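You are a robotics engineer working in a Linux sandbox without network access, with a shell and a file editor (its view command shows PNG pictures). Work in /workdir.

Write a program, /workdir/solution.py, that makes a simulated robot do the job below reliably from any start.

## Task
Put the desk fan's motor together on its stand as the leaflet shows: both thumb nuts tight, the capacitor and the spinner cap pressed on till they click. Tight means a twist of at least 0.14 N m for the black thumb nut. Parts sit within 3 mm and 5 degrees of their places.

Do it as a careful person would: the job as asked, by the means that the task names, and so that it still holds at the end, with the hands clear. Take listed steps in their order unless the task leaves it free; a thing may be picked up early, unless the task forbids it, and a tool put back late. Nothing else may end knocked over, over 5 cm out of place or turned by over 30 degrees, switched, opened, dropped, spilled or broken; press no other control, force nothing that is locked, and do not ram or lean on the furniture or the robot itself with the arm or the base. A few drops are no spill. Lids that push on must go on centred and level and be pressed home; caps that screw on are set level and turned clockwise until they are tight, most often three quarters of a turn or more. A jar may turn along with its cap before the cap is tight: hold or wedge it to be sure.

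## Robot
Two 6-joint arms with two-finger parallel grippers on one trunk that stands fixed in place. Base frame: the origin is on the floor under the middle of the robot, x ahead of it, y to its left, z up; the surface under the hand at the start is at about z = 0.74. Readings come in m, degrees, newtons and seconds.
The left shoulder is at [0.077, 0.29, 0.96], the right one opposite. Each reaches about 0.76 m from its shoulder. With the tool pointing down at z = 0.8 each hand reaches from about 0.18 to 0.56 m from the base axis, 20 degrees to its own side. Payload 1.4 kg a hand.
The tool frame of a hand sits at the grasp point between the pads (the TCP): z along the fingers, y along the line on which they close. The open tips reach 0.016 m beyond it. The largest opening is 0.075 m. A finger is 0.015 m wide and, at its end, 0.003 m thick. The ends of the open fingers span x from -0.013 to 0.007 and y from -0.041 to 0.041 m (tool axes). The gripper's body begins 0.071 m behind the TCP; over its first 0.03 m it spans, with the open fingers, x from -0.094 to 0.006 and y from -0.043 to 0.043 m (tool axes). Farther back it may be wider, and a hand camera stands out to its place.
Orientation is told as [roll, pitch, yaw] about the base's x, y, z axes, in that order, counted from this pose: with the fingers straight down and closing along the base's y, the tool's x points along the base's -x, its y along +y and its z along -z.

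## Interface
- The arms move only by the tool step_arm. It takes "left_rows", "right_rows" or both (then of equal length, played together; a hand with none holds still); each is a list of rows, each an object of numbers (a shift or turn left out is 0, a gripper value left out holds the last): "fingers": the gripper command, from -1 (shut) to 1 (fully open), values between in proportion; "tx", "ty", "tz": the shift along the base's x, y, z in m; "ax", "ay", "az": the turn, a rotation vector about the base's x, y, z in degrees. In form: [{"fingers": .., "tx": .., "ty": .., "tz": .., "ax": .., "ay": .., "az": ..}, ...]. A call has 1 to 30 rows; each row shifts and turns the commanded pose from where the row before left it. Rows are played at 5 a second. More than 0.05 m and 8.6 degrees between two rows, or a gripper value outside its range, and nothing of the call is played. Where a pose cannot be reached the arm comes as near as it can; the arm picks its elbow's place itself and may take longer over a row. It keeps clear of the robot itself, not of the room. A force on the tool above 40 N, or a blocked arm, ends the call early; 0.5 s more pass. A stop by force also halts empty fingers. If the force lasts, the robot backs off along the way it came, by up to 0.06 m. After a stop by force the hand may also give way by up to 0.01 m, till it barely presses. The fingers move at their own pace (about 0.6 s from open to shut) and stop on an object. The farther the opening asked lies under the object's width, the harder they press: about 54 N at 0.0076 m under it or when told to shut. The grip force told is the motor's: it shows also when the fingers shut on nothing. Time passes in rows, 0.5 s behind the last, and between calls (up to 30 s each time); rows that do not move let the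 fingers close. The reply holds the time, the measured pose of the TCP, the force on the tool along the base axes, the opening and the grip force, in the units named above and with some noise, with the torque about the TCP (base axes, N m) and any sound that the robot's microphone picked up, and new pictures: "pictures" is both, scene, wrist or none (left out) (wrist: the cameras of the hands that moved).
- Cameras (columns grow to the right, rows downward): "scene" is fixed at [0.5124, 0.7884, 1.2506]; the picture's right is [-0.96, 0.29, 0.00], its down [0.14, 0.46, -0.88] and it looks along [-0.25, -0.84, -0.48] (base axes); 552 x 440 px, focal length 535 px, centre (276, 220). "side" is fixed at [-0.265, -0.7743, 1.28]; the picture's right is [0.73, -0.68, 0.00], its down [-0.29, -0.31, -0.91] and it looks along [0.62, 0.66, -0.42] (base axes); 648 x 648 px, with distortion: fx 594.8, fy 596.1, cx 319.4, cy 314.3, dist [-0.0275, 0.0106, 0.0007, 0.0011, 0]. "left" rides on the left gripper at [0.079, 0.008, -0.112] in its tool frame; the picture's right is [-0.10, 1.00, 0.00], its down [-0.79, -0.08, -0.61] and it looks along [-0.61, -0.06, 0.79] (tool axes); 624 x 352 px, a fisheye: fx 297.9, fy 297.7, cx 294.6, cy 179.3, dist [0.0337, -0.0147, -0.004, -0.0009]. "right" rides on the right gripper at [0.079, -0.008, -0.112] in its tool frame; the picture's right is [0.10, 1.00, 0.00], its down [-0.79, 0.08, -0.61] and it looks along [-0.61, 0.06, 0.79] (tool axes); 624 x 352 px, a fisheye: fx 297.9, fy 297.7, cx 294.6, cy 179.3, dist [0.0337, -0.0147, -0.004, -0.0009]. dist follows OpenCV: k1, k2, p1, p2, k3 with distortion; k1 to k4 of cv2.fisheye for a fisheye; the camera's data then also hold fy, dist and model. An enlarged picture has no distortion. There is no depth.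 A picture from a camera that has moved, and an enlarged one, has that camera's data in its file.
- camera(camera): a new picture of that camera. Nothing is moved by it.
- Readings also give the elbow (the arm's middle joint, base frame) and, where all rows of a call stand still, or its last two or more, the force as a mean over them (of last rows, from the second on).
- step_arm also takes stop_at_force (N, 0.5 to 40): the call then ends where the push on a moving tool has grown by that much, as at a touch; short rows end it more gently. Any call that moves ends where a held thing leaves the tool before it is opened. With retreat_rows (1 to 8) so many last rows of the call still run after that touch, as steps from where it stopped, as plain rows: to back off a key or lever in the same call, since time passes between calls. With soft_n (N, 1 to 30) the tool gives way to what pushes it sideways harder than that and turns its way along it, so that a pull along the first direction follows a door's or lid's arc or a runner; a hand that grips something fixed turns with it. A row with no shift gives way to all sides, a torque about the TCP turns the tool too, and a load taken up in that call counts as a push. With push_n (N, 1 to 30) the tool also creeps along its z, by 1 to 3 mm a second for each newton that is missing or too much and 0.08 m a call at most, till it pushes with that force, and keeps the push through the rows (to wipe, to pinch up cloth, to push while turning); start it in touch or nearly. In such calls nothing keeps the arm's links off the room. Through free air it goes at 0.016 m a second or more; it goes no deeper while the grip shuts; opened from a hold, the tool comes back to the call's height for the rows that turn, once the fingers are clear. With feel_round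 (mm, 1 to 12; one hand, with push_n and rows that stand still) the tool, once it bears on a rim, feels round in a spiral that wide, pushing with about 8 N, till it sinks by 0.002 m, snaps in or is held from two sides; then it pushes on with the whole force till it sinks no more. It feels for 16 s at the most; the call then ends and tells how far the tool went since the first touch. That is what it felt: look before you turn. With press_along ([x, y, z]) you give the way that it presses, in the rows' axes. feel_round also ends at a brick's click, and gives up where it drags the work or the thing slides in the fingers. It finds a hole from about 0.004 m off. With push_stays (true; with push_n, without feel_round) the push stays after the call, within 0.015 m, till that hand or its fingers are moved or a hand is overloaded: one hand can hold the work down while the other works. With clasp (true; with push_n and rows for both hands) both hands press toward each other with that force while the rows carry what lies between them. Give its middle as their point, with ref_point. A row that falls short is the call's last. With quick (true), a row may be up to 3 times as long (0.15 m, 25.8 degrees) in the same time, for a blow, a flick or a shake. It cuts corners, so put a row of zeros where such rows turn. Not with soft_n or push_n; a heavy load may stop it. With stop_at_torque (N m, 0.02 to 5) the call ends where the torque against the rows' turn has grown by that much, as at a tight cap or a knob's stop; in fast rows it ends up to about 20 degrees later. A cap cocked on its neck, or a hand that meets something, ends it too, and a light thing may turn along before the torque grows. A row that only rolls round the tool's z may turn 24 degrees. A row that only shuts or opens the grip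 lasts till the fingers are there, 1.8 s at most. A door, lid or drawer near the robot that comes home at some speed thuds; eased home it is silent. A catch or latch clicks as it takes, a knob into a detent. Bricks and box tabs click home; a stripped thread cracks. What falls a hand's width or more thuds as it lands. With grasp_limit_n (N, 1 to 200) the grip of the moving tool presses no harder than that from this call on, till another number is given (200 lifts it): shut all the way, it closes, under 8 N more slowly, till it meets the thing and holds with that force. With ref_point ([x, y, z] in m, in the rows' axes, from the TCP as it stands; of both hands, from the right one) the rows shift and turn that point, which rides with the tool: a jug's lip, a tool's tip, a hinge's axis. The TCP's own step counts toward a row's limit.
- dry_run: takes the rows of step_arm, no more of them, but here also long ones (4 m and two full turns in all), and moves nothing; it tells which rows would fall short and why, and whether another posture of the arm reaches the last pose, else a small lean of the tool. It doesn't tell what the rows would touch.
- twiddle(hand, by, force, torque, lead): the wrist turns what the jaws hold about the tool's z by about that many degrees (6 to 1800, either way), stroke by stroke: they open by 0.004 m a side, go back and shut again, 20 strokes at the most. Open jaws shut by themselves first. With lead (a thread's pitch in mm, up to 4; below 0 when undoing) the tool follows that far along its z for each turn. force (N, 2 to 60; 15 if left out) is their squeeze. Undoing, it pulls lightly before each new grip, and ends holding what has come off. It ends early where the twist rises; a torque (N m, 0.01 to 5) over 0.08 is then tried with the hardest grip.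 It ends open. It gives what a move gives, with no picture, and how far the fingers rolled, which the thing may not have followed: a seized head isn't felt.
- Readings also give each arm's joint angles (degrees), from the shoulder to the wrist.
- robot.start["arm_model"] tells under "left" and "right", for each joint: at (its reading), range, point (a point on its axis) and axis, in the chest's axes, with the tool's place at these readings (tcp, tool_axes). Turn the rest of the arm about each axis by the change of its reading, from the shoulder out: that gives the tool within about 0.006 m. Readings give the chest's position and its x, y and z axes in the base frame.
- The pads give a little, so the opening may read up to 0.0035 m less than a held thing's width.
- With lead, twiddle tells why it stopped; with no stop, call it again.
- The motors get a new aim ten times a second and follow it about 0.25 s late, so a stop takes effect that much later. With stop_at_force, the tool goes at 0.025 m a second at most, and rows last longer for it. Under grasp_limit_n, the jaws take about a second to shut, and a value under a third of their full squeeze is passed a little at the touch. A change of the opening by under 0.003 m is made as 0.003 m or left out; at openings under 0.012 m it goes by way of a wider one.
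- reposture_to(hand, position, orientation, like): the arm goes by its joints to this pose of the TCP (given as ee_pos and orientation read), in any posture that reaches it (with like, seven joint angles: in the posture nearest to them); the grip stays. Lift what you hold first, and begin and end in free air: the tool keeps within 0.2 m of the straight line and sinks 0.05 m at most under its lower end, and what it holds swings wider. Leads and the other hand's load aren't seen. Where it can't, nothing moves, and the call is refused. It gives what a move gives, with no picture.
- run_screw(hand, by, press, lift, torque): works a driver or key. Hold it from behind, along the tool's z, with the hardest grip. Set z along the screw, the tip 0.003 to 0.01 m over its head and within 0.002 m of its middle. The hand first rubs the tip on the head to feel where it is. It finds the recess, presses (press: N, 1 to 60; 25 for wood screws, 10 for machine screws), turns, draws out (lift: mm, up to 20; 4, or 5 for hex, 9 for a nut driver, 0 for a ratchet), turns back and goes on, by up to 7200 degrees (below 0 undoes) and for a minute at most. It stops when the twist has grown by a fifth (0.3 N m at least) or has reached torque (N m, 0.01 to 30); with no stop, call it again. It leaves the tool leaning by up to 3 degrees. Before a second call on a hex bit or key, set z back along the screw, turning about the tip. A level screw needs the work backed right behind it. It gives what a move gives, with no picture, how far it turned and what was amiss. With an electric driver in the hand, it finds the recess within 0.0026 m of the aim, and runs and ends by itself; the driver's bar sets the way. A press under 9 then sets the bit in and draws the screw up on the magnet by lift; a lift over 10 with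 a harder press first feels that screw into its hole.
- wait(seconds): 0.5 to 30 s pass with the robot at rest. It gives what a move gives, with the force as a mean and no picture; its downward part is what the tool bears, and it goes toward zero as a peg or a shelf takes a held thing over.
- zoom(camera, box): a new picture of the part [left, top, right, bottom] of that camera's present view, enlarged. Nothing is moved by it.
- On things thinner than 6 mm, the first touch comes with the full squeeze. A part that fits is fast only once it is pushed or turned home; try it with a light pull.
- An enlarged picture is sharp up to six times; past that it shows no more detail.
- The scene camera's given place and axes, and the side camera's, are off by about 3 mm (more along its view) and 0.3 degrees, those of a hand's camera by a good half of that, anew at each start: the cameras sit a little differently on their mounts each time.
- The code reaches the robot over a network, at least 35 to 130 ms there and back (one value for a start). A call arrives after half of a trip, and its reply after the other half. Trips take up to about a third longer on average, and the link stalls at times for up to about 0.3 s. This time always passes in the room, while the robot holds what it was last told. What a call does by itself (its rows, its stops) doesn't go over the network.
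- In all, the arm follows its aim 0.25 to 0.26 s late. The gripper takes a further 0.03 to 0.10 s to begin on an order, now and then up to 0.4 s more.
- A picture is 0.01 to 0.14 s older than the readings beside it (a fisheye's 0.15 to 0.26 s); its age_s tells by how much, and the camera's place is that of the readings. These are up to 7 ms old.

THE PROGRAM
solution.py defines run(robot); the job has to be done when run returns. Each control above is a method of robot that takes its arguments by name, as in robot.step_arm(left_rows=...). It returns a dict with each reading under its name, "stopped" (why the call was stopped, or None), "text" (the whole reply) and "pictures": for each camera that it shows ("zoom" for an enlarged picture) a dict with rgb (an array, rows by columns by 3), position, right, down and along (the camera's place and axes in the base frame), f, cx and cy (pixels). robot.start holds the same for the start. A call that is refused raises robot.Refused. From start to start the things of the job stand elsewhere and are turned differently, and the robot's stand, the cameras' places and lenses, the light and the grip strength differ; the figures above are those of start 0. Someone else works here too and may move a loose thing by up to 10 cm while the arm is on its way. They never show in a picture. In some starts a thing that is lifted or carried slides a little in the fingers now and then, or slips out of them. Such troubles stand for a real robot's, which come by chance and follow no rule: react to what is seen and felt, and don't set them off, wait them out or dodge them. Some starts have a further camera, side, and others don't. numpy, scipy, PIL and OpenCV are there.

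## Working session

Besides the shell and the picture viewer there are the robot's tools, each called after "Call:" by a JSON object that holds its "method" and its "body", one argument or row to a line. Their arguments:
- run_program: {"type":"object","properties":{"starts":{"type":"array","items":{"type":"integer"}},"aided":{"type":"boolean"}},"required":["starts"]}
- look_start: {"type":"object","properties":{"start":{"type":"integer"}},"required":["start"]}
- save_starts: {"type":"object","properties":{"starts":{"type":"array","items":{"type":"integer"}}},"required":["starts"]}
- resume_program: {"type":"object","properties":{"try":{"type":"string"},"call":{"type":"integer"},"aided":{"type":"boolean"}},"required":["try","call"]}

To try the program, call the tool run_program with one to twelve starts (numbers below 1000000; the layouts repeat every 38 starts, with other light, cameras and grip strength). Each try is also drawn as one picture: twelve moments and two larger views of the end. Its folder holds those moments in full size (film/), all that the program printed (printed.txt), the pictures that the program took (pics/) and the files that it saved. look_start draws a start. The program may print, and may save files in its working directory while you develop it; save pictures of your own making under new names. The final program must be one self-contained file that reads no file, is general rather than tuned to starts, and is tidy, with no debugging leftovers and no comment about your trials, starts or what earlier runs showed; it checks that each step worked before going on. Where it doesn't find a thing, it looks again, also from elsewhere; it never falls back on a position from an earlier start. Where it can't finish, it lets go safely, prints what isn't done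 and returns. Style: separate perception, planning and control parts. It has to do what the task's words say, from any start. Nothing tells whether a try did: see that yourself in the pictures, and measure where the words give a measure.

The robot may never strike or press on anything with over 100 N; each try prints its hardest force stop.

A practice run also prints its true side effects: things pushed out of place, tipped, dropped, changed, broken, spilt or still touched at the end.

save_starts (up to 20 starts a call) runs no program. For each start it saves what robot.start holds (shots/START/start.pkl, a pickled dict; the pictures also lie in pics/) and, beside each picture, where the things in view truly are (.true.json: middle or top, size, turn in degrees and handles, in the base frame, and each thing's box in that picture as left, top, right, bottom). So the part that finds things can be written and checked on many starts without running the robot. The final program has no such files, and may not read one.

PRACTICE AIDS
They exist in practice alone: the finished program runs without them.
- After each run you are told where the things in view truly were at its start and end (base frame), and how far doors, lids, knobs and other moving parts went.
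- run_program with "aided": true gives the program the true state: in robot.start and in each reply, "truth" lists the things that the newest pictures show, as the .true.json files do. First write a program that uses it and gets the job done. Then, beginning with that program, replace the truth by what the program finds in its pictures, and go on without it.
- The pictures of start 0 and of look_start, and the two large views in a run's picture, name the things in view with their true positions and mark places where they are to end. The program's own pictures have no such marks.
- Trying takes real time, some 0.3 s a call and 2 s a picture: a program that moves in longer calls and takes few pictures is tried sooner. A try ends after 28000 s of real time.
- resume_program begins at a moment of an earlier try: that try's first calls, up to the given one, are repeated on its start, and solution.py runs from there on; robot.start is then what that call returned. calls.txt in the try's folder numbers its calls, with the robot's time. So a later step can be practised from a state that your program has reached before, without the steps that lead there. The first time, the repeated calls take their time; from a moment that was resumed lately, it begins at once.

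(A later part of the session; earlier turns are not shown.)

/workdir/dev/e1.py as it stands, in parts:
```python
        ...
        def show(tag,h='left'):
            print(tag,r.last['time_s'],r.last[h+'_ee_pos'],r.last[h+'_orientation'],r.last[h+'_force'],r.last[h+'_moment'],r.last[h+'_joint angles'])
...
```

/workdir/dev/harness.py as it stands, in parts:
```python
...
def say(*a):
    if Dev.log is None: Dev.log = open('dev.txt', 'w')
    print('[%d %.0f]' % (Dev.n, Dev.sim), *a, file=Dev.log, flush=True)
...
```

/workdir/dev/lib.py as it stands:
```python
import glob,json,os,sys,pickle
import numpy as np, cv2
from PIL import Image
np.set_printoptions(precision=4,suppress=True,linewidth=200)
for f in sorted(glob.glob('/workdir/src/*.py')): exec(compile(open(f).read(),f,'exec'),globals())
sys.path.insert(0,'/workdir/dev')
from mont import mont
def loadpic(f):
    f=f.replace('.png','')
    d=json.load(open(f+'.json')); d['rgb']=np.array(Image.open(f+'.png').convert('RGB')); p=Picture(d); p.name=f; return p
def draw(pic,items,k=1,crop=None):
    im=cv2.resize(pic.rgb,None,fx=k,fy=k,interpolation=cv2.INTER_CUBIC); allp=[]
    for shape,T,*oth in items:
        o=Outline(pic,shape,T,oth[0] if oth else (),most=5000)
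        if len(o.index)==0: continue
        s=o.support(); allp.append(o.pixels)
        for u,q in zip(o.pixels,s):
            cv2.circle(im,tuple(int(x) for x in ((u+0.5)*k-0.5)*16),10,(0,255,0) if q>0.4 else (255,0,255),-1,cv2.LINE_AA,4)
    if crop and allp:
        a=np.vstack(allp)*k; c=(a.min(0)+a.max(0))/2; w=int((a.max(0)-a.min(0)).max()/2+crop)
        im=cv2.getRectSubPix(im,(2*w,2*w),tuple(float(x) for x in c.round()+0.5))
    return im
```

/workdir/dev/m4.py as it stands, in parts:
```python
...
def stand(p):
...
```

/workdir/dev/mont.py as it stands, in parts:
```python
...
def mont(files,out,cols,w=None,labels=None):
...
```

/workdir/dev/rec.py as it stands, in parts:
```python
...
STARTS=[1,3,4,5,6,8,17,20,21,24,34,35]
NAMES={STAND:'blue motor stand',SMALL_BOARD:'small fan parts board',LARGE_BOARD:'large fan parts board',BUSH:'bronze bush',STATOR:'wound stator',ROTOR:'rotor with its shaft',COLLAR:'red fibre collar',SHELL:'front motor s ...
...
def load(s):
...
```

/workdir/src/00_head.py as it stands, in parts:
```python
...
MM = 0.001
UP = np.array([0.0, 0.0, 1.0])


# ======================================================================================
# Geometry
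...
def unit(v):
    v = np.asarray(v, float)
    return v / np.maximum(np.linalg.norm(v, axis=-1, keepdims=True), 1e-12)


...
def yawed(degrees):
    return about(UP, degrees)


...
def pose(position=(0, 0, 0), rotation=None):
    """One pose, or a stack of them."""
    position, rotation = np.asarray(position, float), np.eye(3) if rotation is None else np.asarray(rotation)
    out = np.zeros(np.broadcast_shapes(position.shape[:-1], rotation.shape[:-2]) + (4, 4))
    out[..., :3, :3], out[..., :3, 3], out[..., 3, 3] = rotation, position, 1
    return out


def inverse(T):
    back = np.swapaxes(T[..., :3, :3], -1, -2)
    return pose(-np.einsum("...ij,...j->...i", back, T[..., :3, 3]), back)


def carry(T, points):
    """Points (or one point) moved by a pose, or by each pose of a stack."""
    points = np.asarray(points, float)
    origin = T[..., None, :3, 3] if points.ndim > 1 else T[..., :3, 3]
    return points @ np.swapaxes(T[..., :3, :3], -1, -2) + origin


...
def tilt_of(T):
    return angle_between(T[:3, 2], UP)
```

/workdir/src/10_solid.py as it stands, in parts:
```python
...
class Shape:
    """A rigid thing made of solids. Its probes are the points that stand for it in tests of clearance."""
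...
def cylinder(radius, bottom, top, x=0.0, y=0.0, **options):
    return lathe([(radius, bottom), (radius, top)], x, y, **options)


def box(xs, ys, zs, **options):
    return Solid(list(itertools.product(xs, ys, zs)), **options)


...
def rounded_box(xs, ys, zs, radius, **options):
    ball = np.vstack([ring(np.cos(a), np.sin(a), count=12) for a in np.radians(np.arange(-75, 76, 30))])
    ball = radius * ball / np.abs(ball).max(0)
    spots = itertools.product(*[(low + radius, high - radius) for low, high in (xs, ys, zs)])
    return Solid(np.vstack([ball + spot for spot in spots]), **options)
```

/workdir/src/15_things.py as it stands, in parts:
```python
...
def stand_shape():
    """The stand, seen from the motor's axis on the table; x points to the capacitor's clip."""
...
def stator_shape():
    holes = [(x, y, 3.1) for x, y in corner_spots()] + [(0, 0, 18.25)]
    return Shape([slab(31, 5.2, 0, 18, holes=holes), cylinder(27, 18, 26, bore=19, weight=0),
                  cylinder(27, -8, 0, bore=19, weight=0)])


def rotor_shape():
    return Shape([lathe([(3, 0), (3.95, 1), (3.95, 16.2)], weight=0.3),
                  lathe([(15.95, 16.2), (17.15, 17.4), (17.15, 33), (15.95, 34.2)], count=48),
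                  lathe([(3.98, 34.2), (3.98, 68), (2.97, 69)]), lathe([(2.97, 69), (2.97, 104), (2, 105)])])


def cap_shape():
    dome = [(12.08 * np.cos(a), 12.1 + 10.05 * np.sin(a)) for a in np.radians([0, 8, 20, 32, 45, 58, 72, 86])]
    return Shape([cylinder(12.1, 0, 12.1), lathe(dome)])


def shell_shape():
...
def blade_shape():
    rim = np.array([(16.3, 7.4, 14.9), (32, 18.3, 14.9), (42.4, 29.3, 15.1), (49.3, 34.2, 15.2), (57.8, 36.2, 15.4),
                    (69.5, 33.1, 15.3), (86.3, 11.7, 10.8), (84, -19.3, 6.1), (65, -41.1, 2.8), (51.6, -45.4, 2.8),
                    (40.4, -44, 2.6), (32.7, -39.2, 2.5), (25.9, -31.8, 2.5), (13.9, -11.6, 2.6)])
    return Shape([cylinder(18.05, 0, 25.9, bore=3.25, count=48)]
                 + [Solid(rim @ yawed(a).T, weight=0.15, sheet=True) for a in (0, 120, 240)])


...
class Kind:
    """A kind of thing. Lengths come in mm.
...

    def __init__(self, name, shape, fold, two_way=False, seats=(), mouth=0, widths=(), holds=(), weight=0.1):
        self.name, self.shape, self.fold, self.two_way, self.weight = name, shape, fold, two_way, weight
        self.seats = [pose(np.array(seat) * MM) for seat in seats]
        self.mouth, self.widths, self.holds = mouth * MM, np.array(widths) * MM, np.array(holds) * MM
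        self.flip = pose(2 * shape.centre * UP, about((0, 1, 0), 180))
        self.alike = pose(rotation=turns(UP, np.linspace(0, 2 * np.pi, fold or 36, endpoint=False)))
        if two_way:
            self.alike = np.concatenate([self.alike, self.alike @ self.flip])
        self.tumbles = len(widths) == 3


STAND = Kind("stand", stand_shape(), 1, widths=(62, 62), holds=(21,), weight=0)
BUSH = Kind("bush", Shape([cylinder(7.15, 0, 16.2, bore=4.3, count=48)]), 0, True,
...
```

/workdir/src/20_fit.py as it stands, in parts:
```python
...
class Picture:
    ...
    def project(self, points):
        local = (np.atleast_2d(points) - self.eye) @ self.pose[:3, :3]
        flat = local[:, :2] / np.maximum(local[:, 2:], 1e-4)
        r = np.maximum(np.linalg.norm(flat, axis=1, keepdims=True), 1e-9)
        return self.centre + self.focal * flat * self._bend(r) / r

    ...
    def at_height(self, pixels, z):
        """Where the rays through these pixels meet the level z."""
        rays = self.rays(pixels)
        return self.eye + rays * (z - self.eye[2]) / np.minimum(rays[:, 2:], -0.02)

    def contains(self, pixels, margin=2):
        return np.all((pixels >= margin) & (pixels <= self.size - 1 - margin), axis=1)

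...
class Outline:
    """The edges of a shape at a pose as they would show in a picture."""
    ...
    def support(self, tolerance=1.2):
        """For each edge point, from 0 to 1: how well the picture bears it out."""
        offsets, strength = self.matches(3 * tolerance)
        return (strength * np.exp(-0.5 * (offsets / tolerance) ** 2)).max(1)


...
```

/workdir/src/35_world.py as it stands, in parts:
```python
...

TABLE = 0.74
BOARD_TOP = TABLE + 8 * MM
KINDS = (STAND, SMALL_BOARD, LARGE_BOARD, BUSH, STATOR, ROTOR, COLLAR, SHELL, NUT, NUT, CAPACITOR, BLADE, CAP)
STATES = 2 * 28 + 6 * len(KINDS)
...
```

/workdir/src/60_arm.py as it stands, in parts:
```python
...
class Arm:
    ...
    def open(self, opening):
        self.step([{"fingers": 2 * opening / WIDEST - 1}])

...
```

```bash
cd /workdir; cat > src/25_find.py <<'E'
# Colours: log(R / G), log(B / G) and the log of G against the table's; first the means, then the spreads.
PALETTE = {
    "wood": (0.16, -0.29, -0.08, 0.05, 0.05, 0.17), "dark wood": (0.30, -0.31, -0.60, 0.05, 0.07, 0.22),
    "pale blue": (-0.17, 0.11, -0.12, 0.04, 0.04, 0.22), "blue": (-0.35, 0.18, -0.38, 0.07, 0.05, 0.20),
    "teal": (-0.82, -0.04, -0.15, 0.20, 0.06, 0.30), "yellow": (0.13, -1.00, -0.10, 0.07, 0.28, 0.30),
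    "bronze": (0.42, -0.72, -0.70, 0.12, 0.20, 0.45), "red": (0.85, -0.02, -1.10, 0.25, 0.08, 0.40),
    "rust": (0.82, -0.20, -0.90, 0.10, 0.05, 0.25), "black": (0.00, 0.02, -1.35, 0.08, 0.12, 0.40),
    "grey": (0.01, -0.01, -0.45, 0.06, 0.08, 0.20), "white": (0.04, -0.07, 0.02, 0.04, 0.06, 0.24)}
GROUNDS = ("wood", "dark wood", "pale blue", "blue")
WORKPLACE = np.array([(0.14, -0.66), (0.80, 0.60)])


def colours_in(rgb):
    """For each colour of the palette: how likely each pixel is to have it."""
    red, green, blue = cv2.split(np.log(cv2.GaussianBlur(rgb.astype(np.float32), (0, 0), 0.7) + 8))
    wooden = (np.abs(red - green - 0.15) < 0.1) & (np.abs(blue - green + 0.3) < 0.12)
    light = np.percentile(green[wooden] if wooden.mean() > 0.01 else green, 85)
    features = np.dstack([red - green, blue - green, green - light])
    odds = {name: (1 + np.sum(((features - np.float32(row[:3])) / np.float32(row[3:])) ** 2, 2) / 8) ** -5.5
            / float(np.prod(row[3:])) for name, row in PALETTE.items()}
    total = sum(odds.values()) + 0.05
    return {name: value / total for name, value in odds.items()}


def silhouette(size, shape, flatten):
    """A mask of the shape; flatten takes its points to pixels."""
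    mask = np.zeros(size[::-1], np.uint8)
    for solid in shape.solids:
        corners = np.clip(flatten(solid.corners), -2000, 2000)
        cv2.fillConvexPoly(mask, cv2.convexHull(np.round(corners * 8).astype(np.int32)), 1, shift=3)
    return mask


def contrast_weights(mask, width):
    """Weights that give half the difference between the mean in the mask and that in a band round it."""
    band = cv2.dilate(mask, cv2.getStructuringElement(cv2.MORPH_ELLIPSE, (2 * width + 1,) * 2)) - mask
    return np.float32(mask / max(mask.sum(), 1) - band / max(band.sum(), 1)) / 2


class Colours:
    """What the colours of a wide picture say."""

    def __init__(self, picture):
        self.picture, self.shares = picture, colours_in(picture.rgb)

    def evidence(self, kind, others):
        """For each pixel from 1 (the kind's colour) to -1 (the ground); 0 where hands or other things show."""
        picture = self.picture
        grid = np.stack(np.meshgrid(*[np.arange(2, count, 4) for count in picture.size]), -1)
        hidden = picture.hidden(picture.at_height(grid.reshape(-1, 2), BOARD_TOP + MM), others)
        hidden = cv2.resize(np.float32(hidden.reshape(grid.shape[:2])), picture.size) > 0.2
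        own = sum(self.shares[name] for name in kind.colours)
        return np.where(hidden, 0, own - sum(self.shares[name] for name in GROUNDS if name not in kind.colours))

    def agreement(self, evidence, shape, T):
        """From -1 to 1: how well the evidence fills the shape's silhouette and stops at it."""
        mask = silhouette(self.picture.size, shape, lambda points: self.picture.project(carry(T, points)))
        return float(np.sum(evidence * contrast_weights(mask, 4)))

    def sightings(self, evidence, kind, count=3):
        """Upright poses at which the kind may be, with their scores, the best first."""
        shape = kind.shape
        span = np.linalg.norm(shape.corners[:, :2], axis=1)
        foot = BOARD_TOP if kind.seats else TABLE
        cell = max(1.5 * MM, span.max() / 30)
        grid = np.stack(np.meshgrid(*[np.arange(low, high, cell) for low, high in WORKPLACE.T]), -1)
        level = foot + shape.corners[span > 0.8 * span.max(), 2].mean()
        pixels = self.picture.project(np.c_[grid.reshape(-1, 2), np.full(grid.size // 2, level)])
        seen = cv2.remap(evidence, np.float32(pixels.reshape(grid.shape)), None, cv2.INTER_LINEAR)
        half, yaws = int(span.max() / cell) + 4, np.arange(0, 360 / kind.fold, 5) if kind.fold else [0]
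        masks = [silhouette((2 * half + 1,) * 2, shape, lambda points: (points @ yawed(yaw).T)[:, :2] / cell + half)
                 for yaw in yaws]
        scores = np.array([cv2.filter2D(seen, -1, contrast_weights(mask, 3)) for mask in masks])
        best, found = scores.max(0), []
        for _ in range(count):
            v, u = np.unravel_index(best.argmax(), best.shape)
            found.append((float(best[v, u]), pose((*grid[v, u], foot), yawed(yaws[scores[:, v, u].argmax()]))))
            cv2.circle(best, (int(u), int(v)), half, -1.0, -1)
        return found


def lettering(picture, T):
    """How much of the capacitor's top face is dark with print; None if that face doesn't show well."""
    points = carry(T, np.array(list(itertools.product(np.arange(-4, 4.1, 0.5), np.arange(-14, 14.1, 0.25), [25]))) * MM)
    pixels = picture.project(points)
    shown = picture.contains(pixels) & ~picture.hidden(points)
    if T[:3, 2] @ unit(picture.eye - points.mean(0)) < 0.3 or shown.mean() < 0.5:
        return None
    u, v = np.round(pixels[shown]).astype(int).T
    red = picture.rgb[v, u, 0]
    return float(np.mean(red < 0.72 * np.percentile(red, 75)))
E
python3 - <<'E'
import re
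s=open('/workdir/src/15_things.py').read()
s=s.replace("""def __init__(self, name, shape, fold, two_way=False, seats=(), mouth=0, widths=(), holds=(), weight=0.1):
        self.name, self.shape, self.fold, self.two_way, self.weight = name, shape, fold, two_way, weight""","""def __init__(self, name, colours, shape, fold, two_way=False, seats=(), mouth=0, widths=(), holds=(), weight=0.1):
        self.name, self.colours, self.shape = name, colours, shape
        self.fold, self.two_way, self.weight = fold, two_way, weight""")
i=s.index('STAND = Kind')
s=s[:i]+'''STAND = Kind("stand", ["blue"], stand_shape(), 1, widths=(62, 62), holds=(21,), weight=0)
BUSH = Kind("bush", ["bronze"], Shape([cylinder(7.15, 0, 16.2, bore=4.3, count=48)]), 0, True,
            seats=[(0, 0, 18)], mouth=7, widths=(14, 14, 16), holds=(13, 11, 8))
STATOR = Kind("stator", ["bronze", "black"], stator_shape(), 4, True,
              seats=[(0, 0, 37)], mouth=49.5, widths=(62, 62), holds=(8, 11), weight=2.3)
ROTOR = Kind("rotor", ["grey", "white"], rotor_shape(), 0,
             seats=[(0, 0, 22)], mouth=25, widths=(8, 8), holds=(56, 62), weight=1.5)
COLLAR = Kind("collar", ["red"], Shape([cylinder(7.06, 0, 11.1, bore=4.35, count=48)]), 0, True,
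              seats=[(0, 0, 56.2)], mouth=71, widths=(14, 14, 11), holds=(5.5, 7.5))
SHELL = Kind("shell", ["white", "grey"], shell_shape(), 4,
             seats=[(0, 0, 55)], mouth=59, widths=(62, 62), holds=(8, 11), weight=0.4)
NUT = Kind("thumb nut", ["black"], Shape([cylinder(9.9, 3, 13.1, bore=2.9, count=48), cylinder(6, 0, 3, bore=2.9)]), 0,
           seats=[(25.5, 25.5, 71), (-25.5, -25.5, 71)], mouth=15.5, widths=(20, 20, 13), holds=(8, 10))
CAPACITOR = Kind("capacitor", ["yellow"], Shape([rounded_box((-7, 7), (-18, 18), (0, 25), 1.6)]), 2,
                 seats=[(60.2, 0, 14)], mouth=7, widths=(14, 36, 25), holds=(16, 12.5))
BLADE = Kind("fan blade", ["teal"], blade_shape(), 3,
             seats=[(0, 0, 90.5)], mouth=36.5, widths=(36, 36), holds=(20.5, 22), weight=0.3)
CAP = Kind("spinner cap", ["white"], cap_shape(), 0, seats=[(0, 0, 117)], mouth=10, widths=(24, 24, 21), holds=(7, 9))
SMALL_BOARD = Kind("small board", ["pale blue"], Shape([box((-135, 135), (-70, 70), (0, 8), spacing=3)], 8 * MM), 2)
LARGE_BOARD = Kind("large board", ["dark wood"], Shape([box((-145, 145), (-100, 100), (0, 8), spacing=3)], 8 * MM), 2)
'''
open('/workdir/src/15_things.py','w').write(s)
s=open('/workdir/src/35_world.py').read()
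s=s.replace("TABLE = 0.74\nBOARD_TOP = TABLE + 8 * MM\n","")
open('/workdir/src/35_world.py','w').write(s)
s=open('/workdir/src/00_head.py').read()
s=s.replace("UP = np.array([0.0, 0.0, 1.0])\n","UP = np.array([0.0, 0.0, 1.0])\nTABLE = 0.74\nBOARD_TOP = TABLE + 8 * MM\n")
open('/workdir/src/00_head.py','w').write(s)
E
cat > dev/c5.py <<'E'
from rec import *
import collections,time
res=collections.defaultdict(list); tt=collections.defaultdict(float)
for s in STARTS:
    w,rec,truth,d=load(s)
    for i,r in enumerate(rec):
        if r['tag']=='zoom': continue
        p=r['pic']; C=Colours(p)
        for kind,n in NAMES.items():
            t0=time.time(); ev=C.evidence(kind,[(STAND.shape,w.stand.pose)] if kind.seats else []); S=C.sightings(ev,kind,4); tt[kind.name]+=time.time()-t0
            ts=[t for t in r['truth'] if t['name']==n] or [t for t in truth if t['name']==n]
            cs=np.array([t['centre'] for t in ts]).reshape(-1,3); tol=max(.012,kind.shape.radius*.25)
            vis=[c for c in cs if p.contains(p.project(c),10)[0] and not p.hidden(c[None]+(0,0,.01))[0] and np.linalg.norm(c-p.eye)<.42]
            hit=[(sc,np.linalg.norm((cs-carry(T,kind.shape.centre))[:,:2],axis=1).min() if len(cs) else 1,T) for sc,T in S]
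            for c in vis:
                m=[(sc,k) for k,(sc,T) in enumerate(S) if np.linalg.norm((c-carry(T,kind.shape.centre))[:2])<tol+(.02 if kind is STAND else 0)]
                res[kind.name,'T'].append((m[0] if m else (0,9))+(s,i))
            f=[(sc,0,s,i,T[:2,3].round(2)) for sc,dd,T in hit if dd>tol+.025]
            if f: res[kind.name,'F'].append(f[0])
for kind in NAMES:
    T=sorted(res[kind.name,'T']); F=sorted(res[kind.name,'F'],key=lambda x:-x[0])
    print('%-12s t%.2f true n%d'%(kind.name,tt[kind.name]/96,len(T)),np.percentile([x[0] for x in T],[0,10,30,50,90]).round(2),'rank>0:',sum(x[1]>(kind is NUT) for x in T),[(x[2],x[3]) for x in T[:3]],'false',np.percentile([x[0] for x in F],[50,80,95,100]).round(2),[x[2:] for x in F[:2]])
E
time python3 dev/c5.py
```

```text
stand        t0.86 true n39 [0.19 0.39 0.5  0.58 0.63] rank>0: 1 [(17, 15), (8, 1), (3, 5)] false [0.23 0.25 0.27 0.31] [(17, 9, array([0.16, 0.11])), (1, 5, array([ 0.14, -0.65]))]
small board  t0.20 true n36 [0.46 0.49 0.67 0.74 0.83] rank>0: 0 [(3, 15), (21, 14), (35, 14)] false [0.23 0.25 0.29 0.32] [(35, 0, array([0.14, 0.25])), (24, 2, array([ 0.14, -0.01]))]
large board  t0.18 true n36 [0.   0.   0.32 0.4  0.52] rank>0: 5 [(1, 1), (4, 1), (4, 5)] false [0.23 0.28 0.36 0.44] [(4, 5, array([ 0.57, -0.25])), (35, 7, array([ 0.14, -0.66]))]
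bush         t0.23 true n30 [0.   0.31 0.41 0.47 0.69] rank>0: 8 [(1, 8), (20, 9), (24, 8)] false [0.35 0.43 0.56 0.61] [(24, 7, array([ 0.32, -0.21])), (8, 9, array([ 0.41, -0.32]))]
stator       t0.82 true n21 [0.   0.   0.   0.28 0.36] rank>0: 18 [(3, 7), (4, 0), (5, 2)] false [0.3  0.37 0.46 0.6 ] [(4, 7, array([ 0.8 , -0.41])), (1, 14, array([0.14, 0.15]))]
rotor        t0.26 true n35 [0.38 0.54 0.61 0.65 0.81] rank>0: 2 [(3, 9), (4, 9), (3, 8)] false [0.44 0.48 0.55 0.65] [(6, 14, array([0.29, 0.38])), (6, 8, array([0.29, 0.38]))]
collar       t0.23 true n31 [0.41 0.48 0.54 0.58 0.75] rank>0: 0 [(24, 8), (8, 0), (3, 9)] false [0.28 0.31 0.34 0.38] [(8, 9, array([0.31, 0.27])), (5, 8, array([0.37, 0.24]))]
shell        t0.82 true n19 [0.   0.4  0.59 0.68 0.8 ] rank>0: 3 [(17, 2), (4, 2), (17, 5)] false [0.42 0.47 0.53 0.61] [(20, 14, array([0.14, 0.23])), (6, 14, array([0.14, 0.21]))]
thumb nut    t0.25 true n53 [0.44 0.48 0.53 0.62 0.79] rank>0: 0 [(34, 14), (17, 15), (24, 14)] false [0.32 0.38 0.4  0.42] [(24, 9, array([0.49, 0.19])), (20, 2, array([ 0.49, -0.27]))]
capacitor    t1.18 true n24 [0.46 0.48 0.51 0.54 0.62] rank>0: 0 [(6, 14), (17, 0), (3, 9)] false [0.29 0.34 0.4  0.52] [(1, 7, array([ 0.75, -0.3 ])), (20, 7, array([ 0.74, -0.34]))]
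fan blade    t0.38 true n38 [0.46 0.54 0.65 0.75 0.85] rank>0: 0 [(20, 2), (3, 1), (1, 0)] false [0.21 0.24 0.28 0.31] [(5, 2, array([ 0.43, -0.16])), (21, 2, array([ 0.44, -0.39]))]
spinner cap  t0.24 true n20 [0.34 0.4  0.64 0.7  0.8 ] rank>0: 2 [(34, 14), (34, 9), (1, 14)] false [0.4  0.43 0.49 0.52] [(34, 2, array([ 0.74, -0.17])), (3, 1, array([ 0.7 , -0.19]))]
real	9m28.484s
user	10m44.841s
sys	0m24.311s
```

```bash
cd /workdir; cat > dev/c6.py <<'E'
from rec import *
col={'wood':(230,200,140),'dark wood':(120,70,30),'pale blue':(170,210,255),'blue':(0,60,255),'teal':(0,200,170),'yellow':(255,255,0),'bronze':(255,128,0),'red':(255,0,0),'rust':(255,0,255),'black':(0,0,0),'grey':(128,128,128),'white':(255,255,255)}
ims=[]
for s,i in ((1,1),(4,5),(3,7),(17,2),(1,8),(20,9)):
    w,rec,truth,d=load(s); p=rec[i]['pic']; C=Colours(p)
    ims+=[p.rgb,sum(C.shares[k][...,None]*np.array(c) for k,c in col.items()).astype(np.uint8)]
mont(ims,'/workdir/v/a.png',4,500)
E
python3 dev/c6.py
```

```text
(no output)
```

View /workdir/v/a.png

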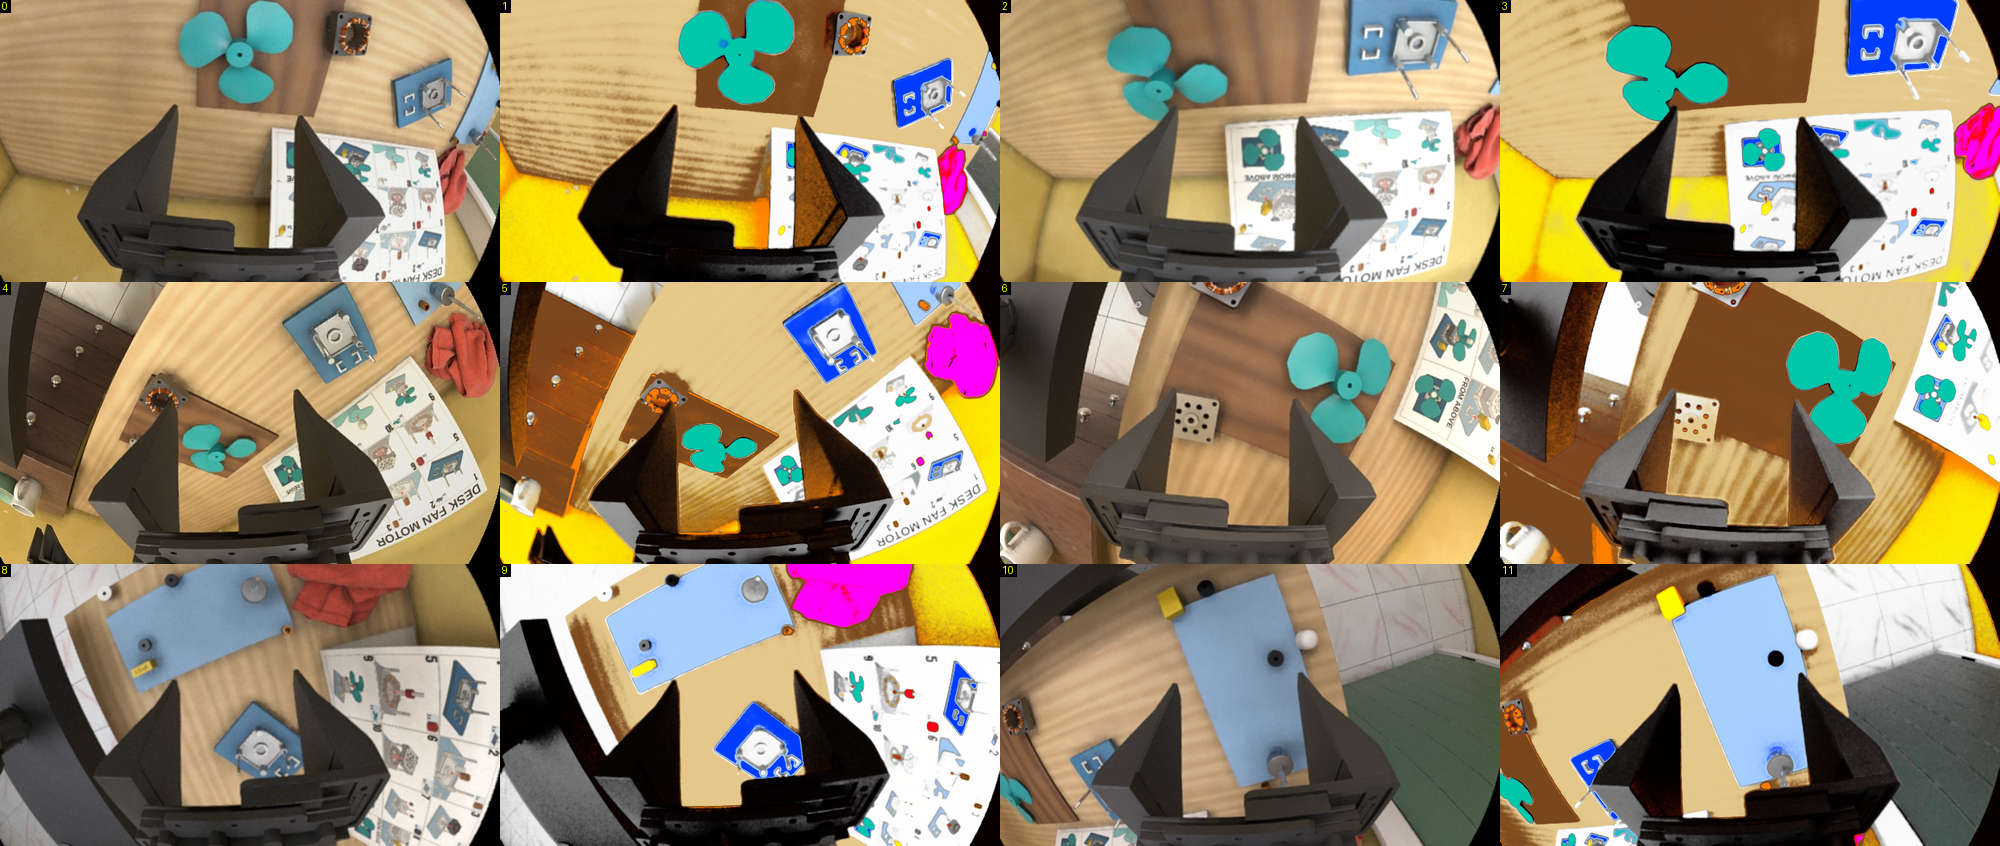

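```bash
cd /workdir; python3 - <<'E'
s=open('/workdir/src/25_find.py').read()
i=s.index('def contrast_weights'); j=s.index('def lettering')
s=s[:i]+'''def contrast_weights(mask, width):
    """Weights that give the mean in the mask less the mean in a band round it."""
    band = cv2.dilate(mask, cv2.getStructuringElement(cv2.MORPH_ELLIPSE, (2 * width + 1,) * 2)) - mask
    return np.float32(mask / max(mask.sum(), 1) - band / max(band.sum(), 1))


class Colours:
    """What the colours of a wide picture say."""

    def __init__(self, picture):
        self.picture, self.shares = picture, colours_in(picture.rgb)
        grid = np.stack(np.meshgrid(*[np.arange(2, count, 4) for count in picture.size]), -1)
        hands = picture.hidden(picture.at_height(grid.reshape(-1, 2), TABLE))
        self.hands = cv2.resize(np.float32(hands.reshape(grid.shape[:2])), picture.size) > 0.2

    def mask(self, shape, T):
        return silhouette(self.picture.size, shape, lambda points: self.picture.project(carry(T, points)))

    def evidence(self, kind, others=()):
        """For each pixel: 1 for the kind's colours, 0 for the ground and a little for all else."""
        unsure = 0.15 if kind.seats else 0.45
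        own = sum(self.shares[name] for name in kind.colours)
        ground = sum(self.shares[name] for name in GROUNDS if name not in kind.colours)
        taken = self.hands | np.any([self.mask(*body) for body in others], axis=0)
        return np.float32(np.where(taken, unsure, own + unsure * (1 - own - ground)))

    def agreement(self, evidence, shape, T):
        """Up to 1: how well the evidence fills the shape's silhouette and stops at it."""
        return float(np.sum(evidence * contrast_weights(self.mask(shape, T), 4)))

    def sightings(self, evidence, kind, region, count=3):
        """Upright poses in the region (its lowest and highest x and y) at which the kind may be; the best first."""
        shape = kind.shape
        span = np.linalg.norm(shape.corners[:, :2], axis=1)
        foot = BOARD_TOP if kind.seats else TABLE
        cell = max(1.5 * MM, span.max() / 20)
        half, yaws = int(span.max() / cell) + 4, np.arange(0, 360 / kind.fold, 6) if kind.fold else [0]
        grid = np.stack(np.meshgrid(*[np.arange(low - half * cell, high + half * cell, cell) for low, high in region.T]), -1)
        level = foot + shape.corners[span > 0.8 * span.max(), 2].mean()
        pixels = self.picture.project(np.c_[grid.reshape(-1, 2), np.full(grid.size // 2, level)])
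        seen = cv2.remap(evidence, np.float32(pixels.reshape(grid.shape)), None, cv2.INTER_LINEAR,
                         borderValue=float(evidence[self.hands].mean()))
        masks = [silhouette((2 * half + 1,) * 2, shape, lambda points: (points @ yawed(yaw).T)[:, :2] / cell + half)
                 for yaw in yaws]
        scores = np.array([cv2.matchTemplate(seen, contrast_weights(mask, 3), cv2.TM_CCORR) for mask in masks])
        best, found = scores.max(0), []
        for _ in range(count):
            v, u = np.unravel_index(best.argmax(), best.shape)
            found.append((float(best[v, u]), pose((*grid[v + half, u + half], foot), yawed(yaws[scores[:, v, u].argmax()]))))
            cv2.circle(best, (int(u), int(v)), half, -1.0, -1)
        return found


'''+s[j:]
s=s.replace("WORKPLACE = np.array([(0.14, -0.66), (0.80, 0.60)])\n","")
open('/workdir/src/25_find.py','w').write(s)
s=open('/workdir/src/15_things.py').read()
s=s.replace('["bronze", "black"]','["bronze", "black", "grey"]')
open('/workdir/src/15_things.py','w').write(s)
s=open('/workdir/dev/c5.py').read()
s=s.replace("S=C.sightings(ev,kind,4)","b,l=w.boards[0].centre,w.boards[1].centre; S=C.sightings(ev,kind,np.array([(b[0]-.2,l[1]-.25),(b[0]+.18,b[1]+.11)]) if kind.seats else np.array([(.28,-.55),(.68,.5)]),4)")
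s=s.replace("[(STAND.shape,w.stand.pose)] if kind.seats else []","oth")
s=s.replace("t0=time.time();","oth=[(KIND[t['name']].shape,pose(np.array(t['centre'])-KIND[t['name']].shape.centre,yawed(t['yaw']))) for t in truth if t['name']=='wound stator' and kind.seats and kind is not STATOR]+[(STAND.shape,w.stand.pose)]*bool(kind.seats); t0=time.time();")
open('/workdir/dev/c5.py','w').write(s)
E
time timeout 400 python3 dev/c5.py
```

```text
stand        t0.18 true n39 [0.17 0.39 0.53 0.59 0.64] rank>0: 1 [(17, 15), (8, 1), (3, 5)] false [0.21 0.23 0.24 0.26] [(8, 9, array([ 0.42, -0.48])), (1, 7, array([ 0.39, -0.26]))]
small board  t0.03 true n36 [0.45 0.5  0.65 0.74 0.83] rank>0: 0 [(35, 14), (21, 14), (3, 15)] false [0.19 0.21 0.24 0.28] [(1, 7, array([ 0.43, -0.33])), (8, 1, array([ 0.28, -0.15]))]
large board  t0.03 true n36 [0.   0.   0.32 0.4  0.51] rank>0: 5 [(1, 1), (4, 1), (4, 5)] false [0.14 0.16 0.24 0.43] [(4, 5, array([ 0.56, -0.27])), (8, 7, array([ 0.32, -0.43]))]
bush         t0.06 true n30 [0.19 0.36 0.48 0.52 0.65] rank>0: 0 [(24, 8), (1, 8), (34, 14)] false [0.2  0.29 0.36 0.45] [(3, 15, array([ 0.63, -0.08])), (4, 9, array([ 0.42, -0.09]))]
stator       t0.07 true n21 [0.   0.28 0.33 0.37 0.47] rank>0: 6 [(3, 7), (34, 5), (5, 7)] false [0.3  0.37 0.43 0.45] [(20, 14, array([ 0.21, -0.28])), (1, 7, array([ 0.22, -0.28]))]
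rotor        t0.06 true n35 [0.   0.52 0.6  0.64 0.81] rank>0: 3 [(3, 9), (4, 9), (3, 8)] false [0.45 0.5  0.56 0.65] [(6, 14, array([0.29, 0.38])), (6, 8, array([0.29, 0.38]))]
collar       t0.06 true n31 [0.41 0.49 0.55 0.61 0.79] rank>0: 0 [(24, 8), (8, 0), (3, 9)] false [0.09 0.17 0.23 0.31] [(4, 5, array([0.68, 0.26])), (1, 0, array([0.56, 0.31]))]
shell        t0.09 true n19 [0.   0.39 0.71 0.74 0.83] rank>0: 1 [(17, 2), (4, 2), (17, 5)] false [0.33 0.39 0.42 0.46] [(21, 7, array([ 0.69, -0.13])), (35, 2, array([ 0.59, -0.22]))]
thumb nut    t0.06 true n53 [0.   0.26 0.41 0.59 0.81] rank>0: 11 [(1, 8), (6, 8), (17, 15)] false [0.31 0.38 0.45 0.49] [(24, 9, array([0.33, 0.  ])), (6, 8, array([0.16, 0.07]))]
capacitor    t0.17 true n24 [0.47 0.51 0.54 0.56 0.68] rank>0: 0 [(17, 0), (6, 14), (21, 8)] false [0.08 0.12 0.29 0.35] [(35, 2, array([0.36, 0.36])), (24, 2, array([0.37, 0.31]))]
fan blade    t0.04 true n38 [0.43 0.59 0.69 0.81 0.87] rank>0: 0 [(20, 2), (3, 1), (8, 4)] false [0.19 0.23 0.24 0.36] [(8, 7, array([ 0.36, -0.45])), (1, 5, array([ 0.33, -0.2 ]))]
spinner cap  t0.06 true n20 [0.34 0.41 0.7  0.73 0.81] rank>0: 1 [(34, 9), (34, 14), (1, 14)] false [0.39 0.45 0.48 0.54] [(20, 5, array([ 0.22, -0.31])), (35, 1, array([ 0.34, -0.35]))]
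real	1m55.894s
user	2m54.196s
sys	0m1.060s
```

```bash
cd /workdir; sed -i 's/"black": (0.00, 0.02, -1.35, 0.08, 0.12, 0.40)/"black": (0.00, 0.02, -1.20, 0.08, 0.12, 0.40)/; s/"grey": (0.01, -0.01, -0.45, 0.06, 0.08, 0.20)/"grey": (0.01, -0.01, -0.38, 0.06, 0.08, 0.18)/' src/25_find.py; cat > dev/c7.py <<'E'
from rec import *
fits=pickle.load(open('/workdir/dev/fits.pkl','rb')); K={k.name:k for k in NAMES}; ims=[]; lab=[]
for s in STARTS:
    w,rec,truth,d=load(s)
    for s_,k,i,T,sc,sh in fits:
        if s_!=s: continue
        kind=K[k]; t=rec[i]['what']; tilt=tilt_of(T); tt=t['tilt']; p=rec[i]['pic']
        if kind.two_way or kind is CAPACITOR: tilt=min(tilt,180-tilt); tt=min(tt,180-tt)
        e=(carry(T,kind.shape.centre)-t['centre'])*1000
        L=[lettering(p,X) for X in (T,T@kind.flip)] if kind is CAPACITOR else ''
        if abs(tilt-tt)>5 or np.abs(e).max()>7 or L:
            print(s,k,'tilt %.0f true %.0f'%(tilt,tt),'sc %.2f sh %.2f'%(sc,sh),e.round(),L); ims.append(cv2.resize(draw(p,[(kind.shape,T)],crop=30),(250,250))); lab.append('%d %s %.0f/%.0f'%(s,k,tilt,tt))
mont(ims,'/workdir/v/a.png',7,None,lab)
E
python3 dev/c7.py
```

```text
1 fan blade tilt 0 true 0 sc 0.90 sh 0.98 [-2.  8.  1.] 
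1 thumb nut tilt 19 true 0 sc 0.65 sh 1.00 [2. 1. 1.] 
1 thumb nut tilt 6 true 0 sc 0.68 sh 1.00 [1. 0. 6.] 
1 capacitor tilt 0 true 0 sc 0.94 sh 1.00 [0. 0. 0.] [0.19469026548672566, None]
1 spinner cap tilt 87 true 163 sc 0.55 sh 0.16 [9. 1. 0.] 
3 fan blade tilt 1 true 0 sc 0.58 sh 1.00 [14. 13.  1.] 
3 thumb nut tilt 14 true 0 sc 0.64 sh 0.62 [ 1.  2. -4.] 
3 capacitor tilt 90 true 90 sc 0.98 sh 1.00 [-1. -0.  1.] [None, None]
4 fan blade tilt 0 true 0 sc 0.82 sh 0.98 [10.  4.  0.] 
4 capacitor tilt 89 true 90 sc 0.95 sh 1.00 [-1.  1.  1.] [None, None]
5 fan blade tilt 0 true 0 sc 0.91 sh 1.00 [-9.  3.  0.] 
5 thumb nut tilt 75 true 48 sc 0.61 sh 1.00 [-2. -0.  4.] 
5 capacitor tilt 90 true 90 sc 0.97 sh 1.00 [1. 0. 0.] [None, None]
6 fan blade tilt 1 true 0 sc 0.89 sh 0.99 [ 5. -9.  1.] 
6 thumb nut tilt 13 true 0 sc 0.70 sh 1.00 [1. 1. 6.] 
6 capacitor tilt 90 true 90 sc 0.93 sh 1.00 [0. 1. 1.] [None, None]
6 spinner cap tilt 167 true 0 sc 0.74 sh 1.00 [1. 1. 1.] 
8 fan blade tilt 0 true 0 sc 0.90 sh 0.99 [-8.  2.  0.] 
8 capacitor tilt 89 true 90 sc 0.97 sh 1.00 [ 0.  0. -0.] [None, None]
17 fan blade tilt 0 true 0 sc 0.89 sh 1.00 [10.  1. -0.] 
17 capacitor tilt 71 true 70 sc 0.94 sh 1.00 [0. 1. 1.] [0.20041644976574702, None]
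17 spinner cap tilt 165 true 0 sc 0.72 sh 1.00 [-0.  1.  2.] 
20 fan blade tilt 0 true 0 sc 0.87 sh 0.76 [ 6.  9. -0.] 
20 thumb nut tilt 9 true 0 sc 0.80 sh 0.86 [ 2.  1. -2.] 
20 capacitor tilt 89 true 88 sc 0.95 sh 1.00 [-0.  0. -0.] [None, None]
21 fan blade tilt 0 true 0 sc 0.91 sh 1.00 [11.  1.  0.] 
21 thumb nut tilt 12 true 0 sc 0.71 sh 0.74 [-0.  4. -3.] 
21 thumb nut tilt 87 true 90 sc 0.73 sh 0.61 [-0.  2. 16.] 
21 capacitor tilt 90 true 90 sc 0.98 sh 1.00 [-0.  1.  0.] [None, None]
24 fan blade tilt 0 true 0 sc 0.91 sh 0.99 [11.  4.  0.] 
24 thumb nut tilt 9 true 0 sc 0.78 sh 0.86 [-1. -0. -1.] 
24 capacitor tilt 80 true 75 sc 0.93 sh 0.82 [-1.  1. -0.] [0.0, None]
24 bush tilt 16 true 0 sc 0.92 sh 0.84 [-3.  1. -1.] 
34 fan blade tilt 0 true 0 sc 0.90 sh 0.97 [8. 6. 0.] 
34 thumb nut tilt 19 true 0 sc 0.68 sh 1.00 [-3.  2. -1.] 
34 capacitor tilt 0 true 0 sc 0.98 sh 1.00 [-0.  0.  2.] [0.18844351900052056, None]
35 fan blade tilt 0 true 0 sc 0.90 sh 1.00 [10.  5.  1.] 
35 capacitor tilt 63 true 61 sc 0.96 sh 1.00 [-0.  0.  1.] [0.21915668922436232, None]
```

View /workdir/v/a.png

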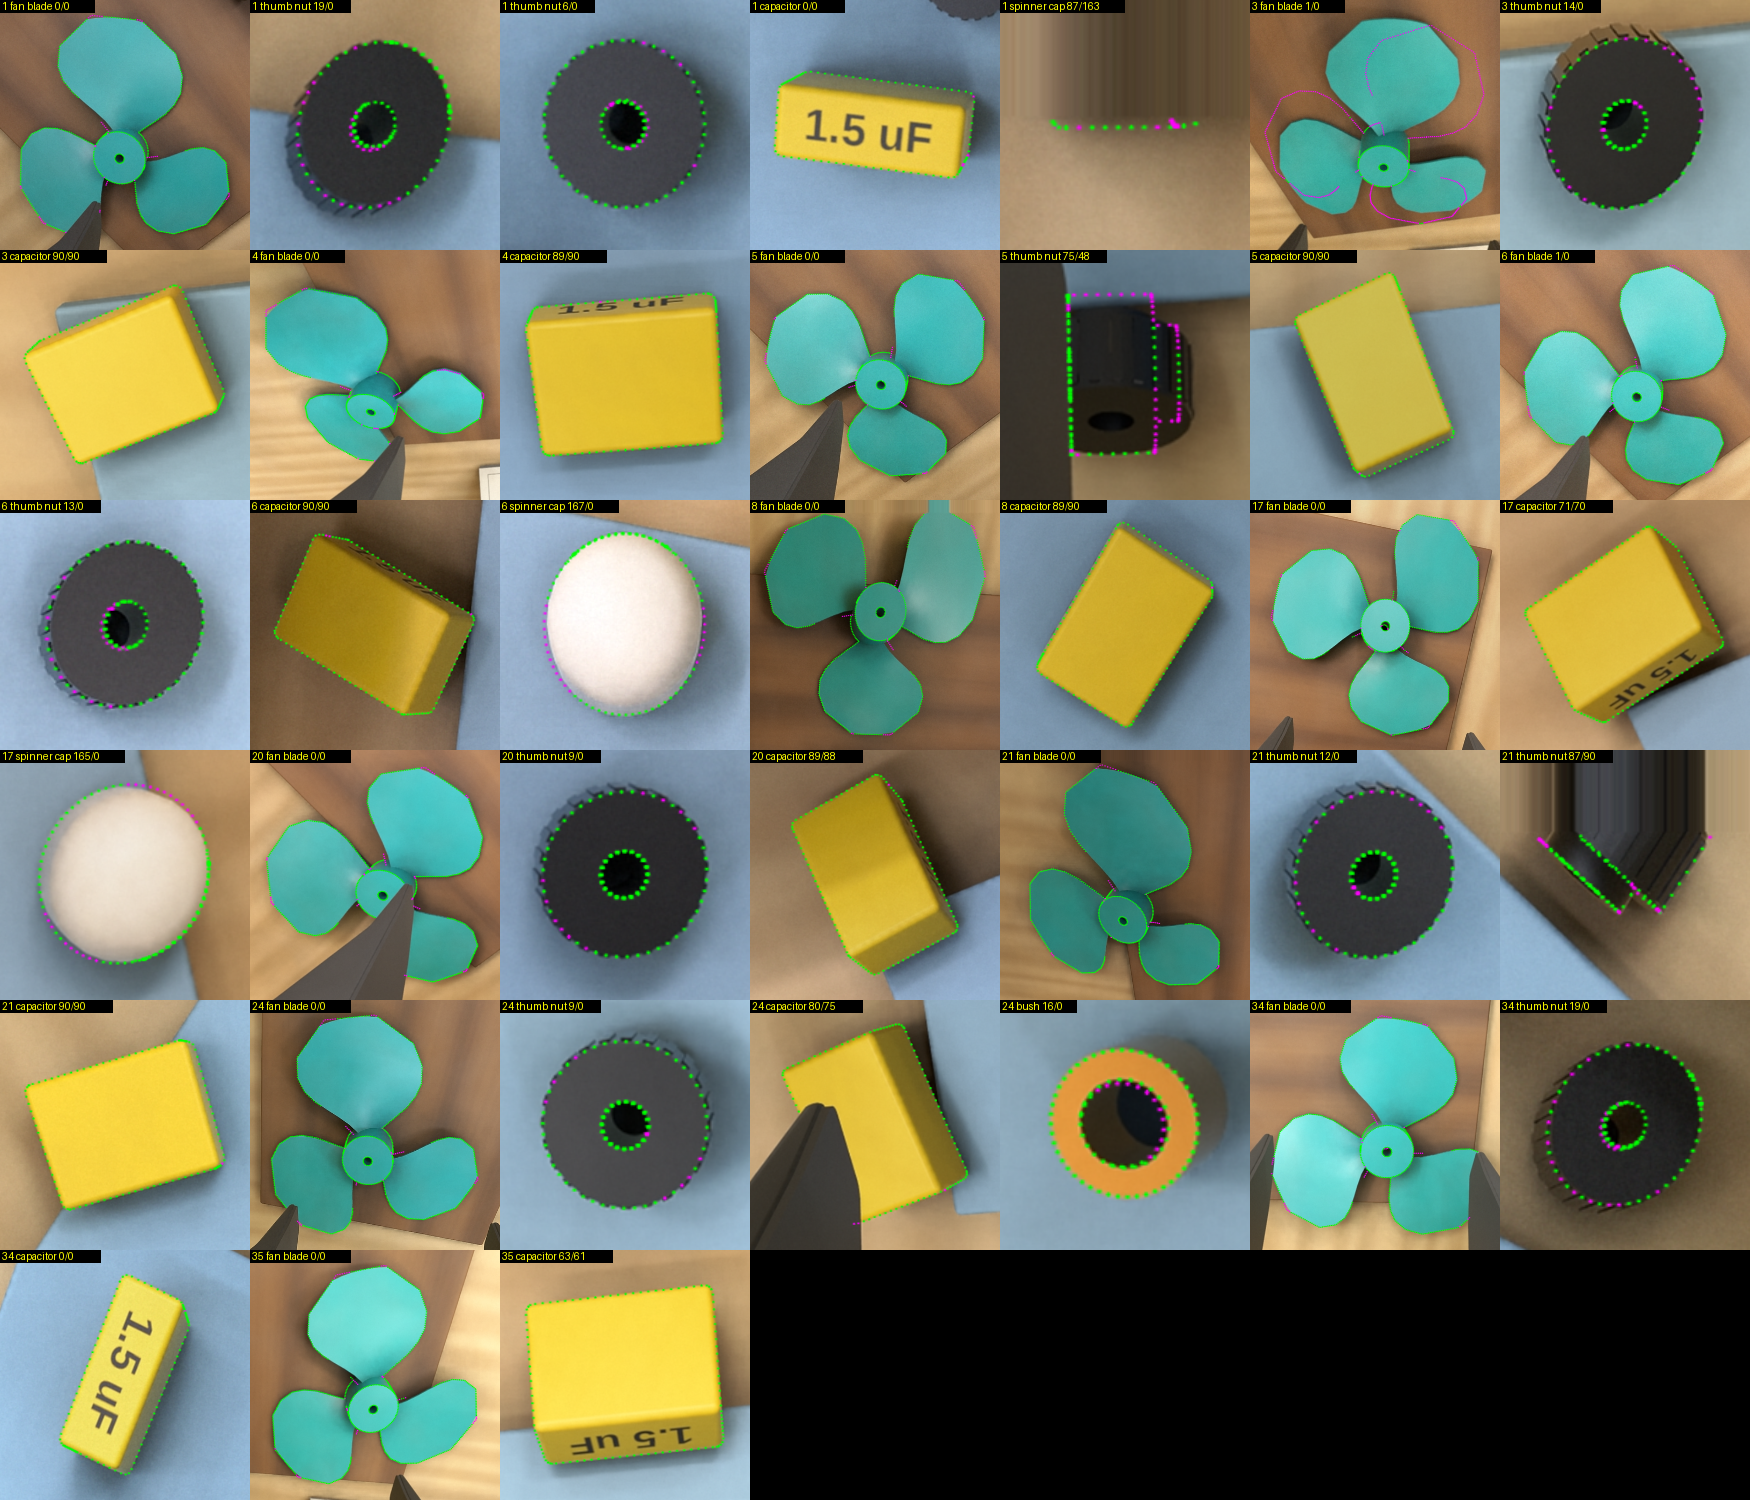

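```bash
cd /workdir; cat > dev/c8.py <<'E'
from rec import *
fits=pickle.load(open('/workdir/dev/fits.pkl','rb')); K={k.name:k for k in NAMES}; ims=[]; lab=[]
for s in STARTS:
    w,rec,truth,d=load(s)
    for s_,k,i,T,sc,sh in fits:
        if s_!=s or k!='spinner cap': continue
        kind=K[k]; t=rec[i]['what']; p=rec[i]['pic']
        ims.append(cv2.resize(draw(p,[(kind.shape,T)],crop=30),(300,300))); lab.append('%d %.0f/%.0f %.2f'%(s,tilt_of(T),t['tilt'],sc))
        if s==34:
            for r in (2.5,2.8,3,3.1,3.25,3.5,4): 
                o=Outline(p,Shape([cylinder(20,0,12,bore=r)]),T); m=np.linalg.norm(carry(inverse(T),o.points)[:,:2],axis=1)<.006; print(r,o.support()[m].mean())
mont(ims,'/workdir/v/a.png',6,None,lab)
E
python3 dev/c8.py
```

```text
2.5 0.07691190928398708
2.8 0.06329903596093804
3 0.22295768787578646
3.1 0.41021138723008616
3.25 0.6727262924321229
3.5 0.5792838208747774
4 0.04447303243098558
```

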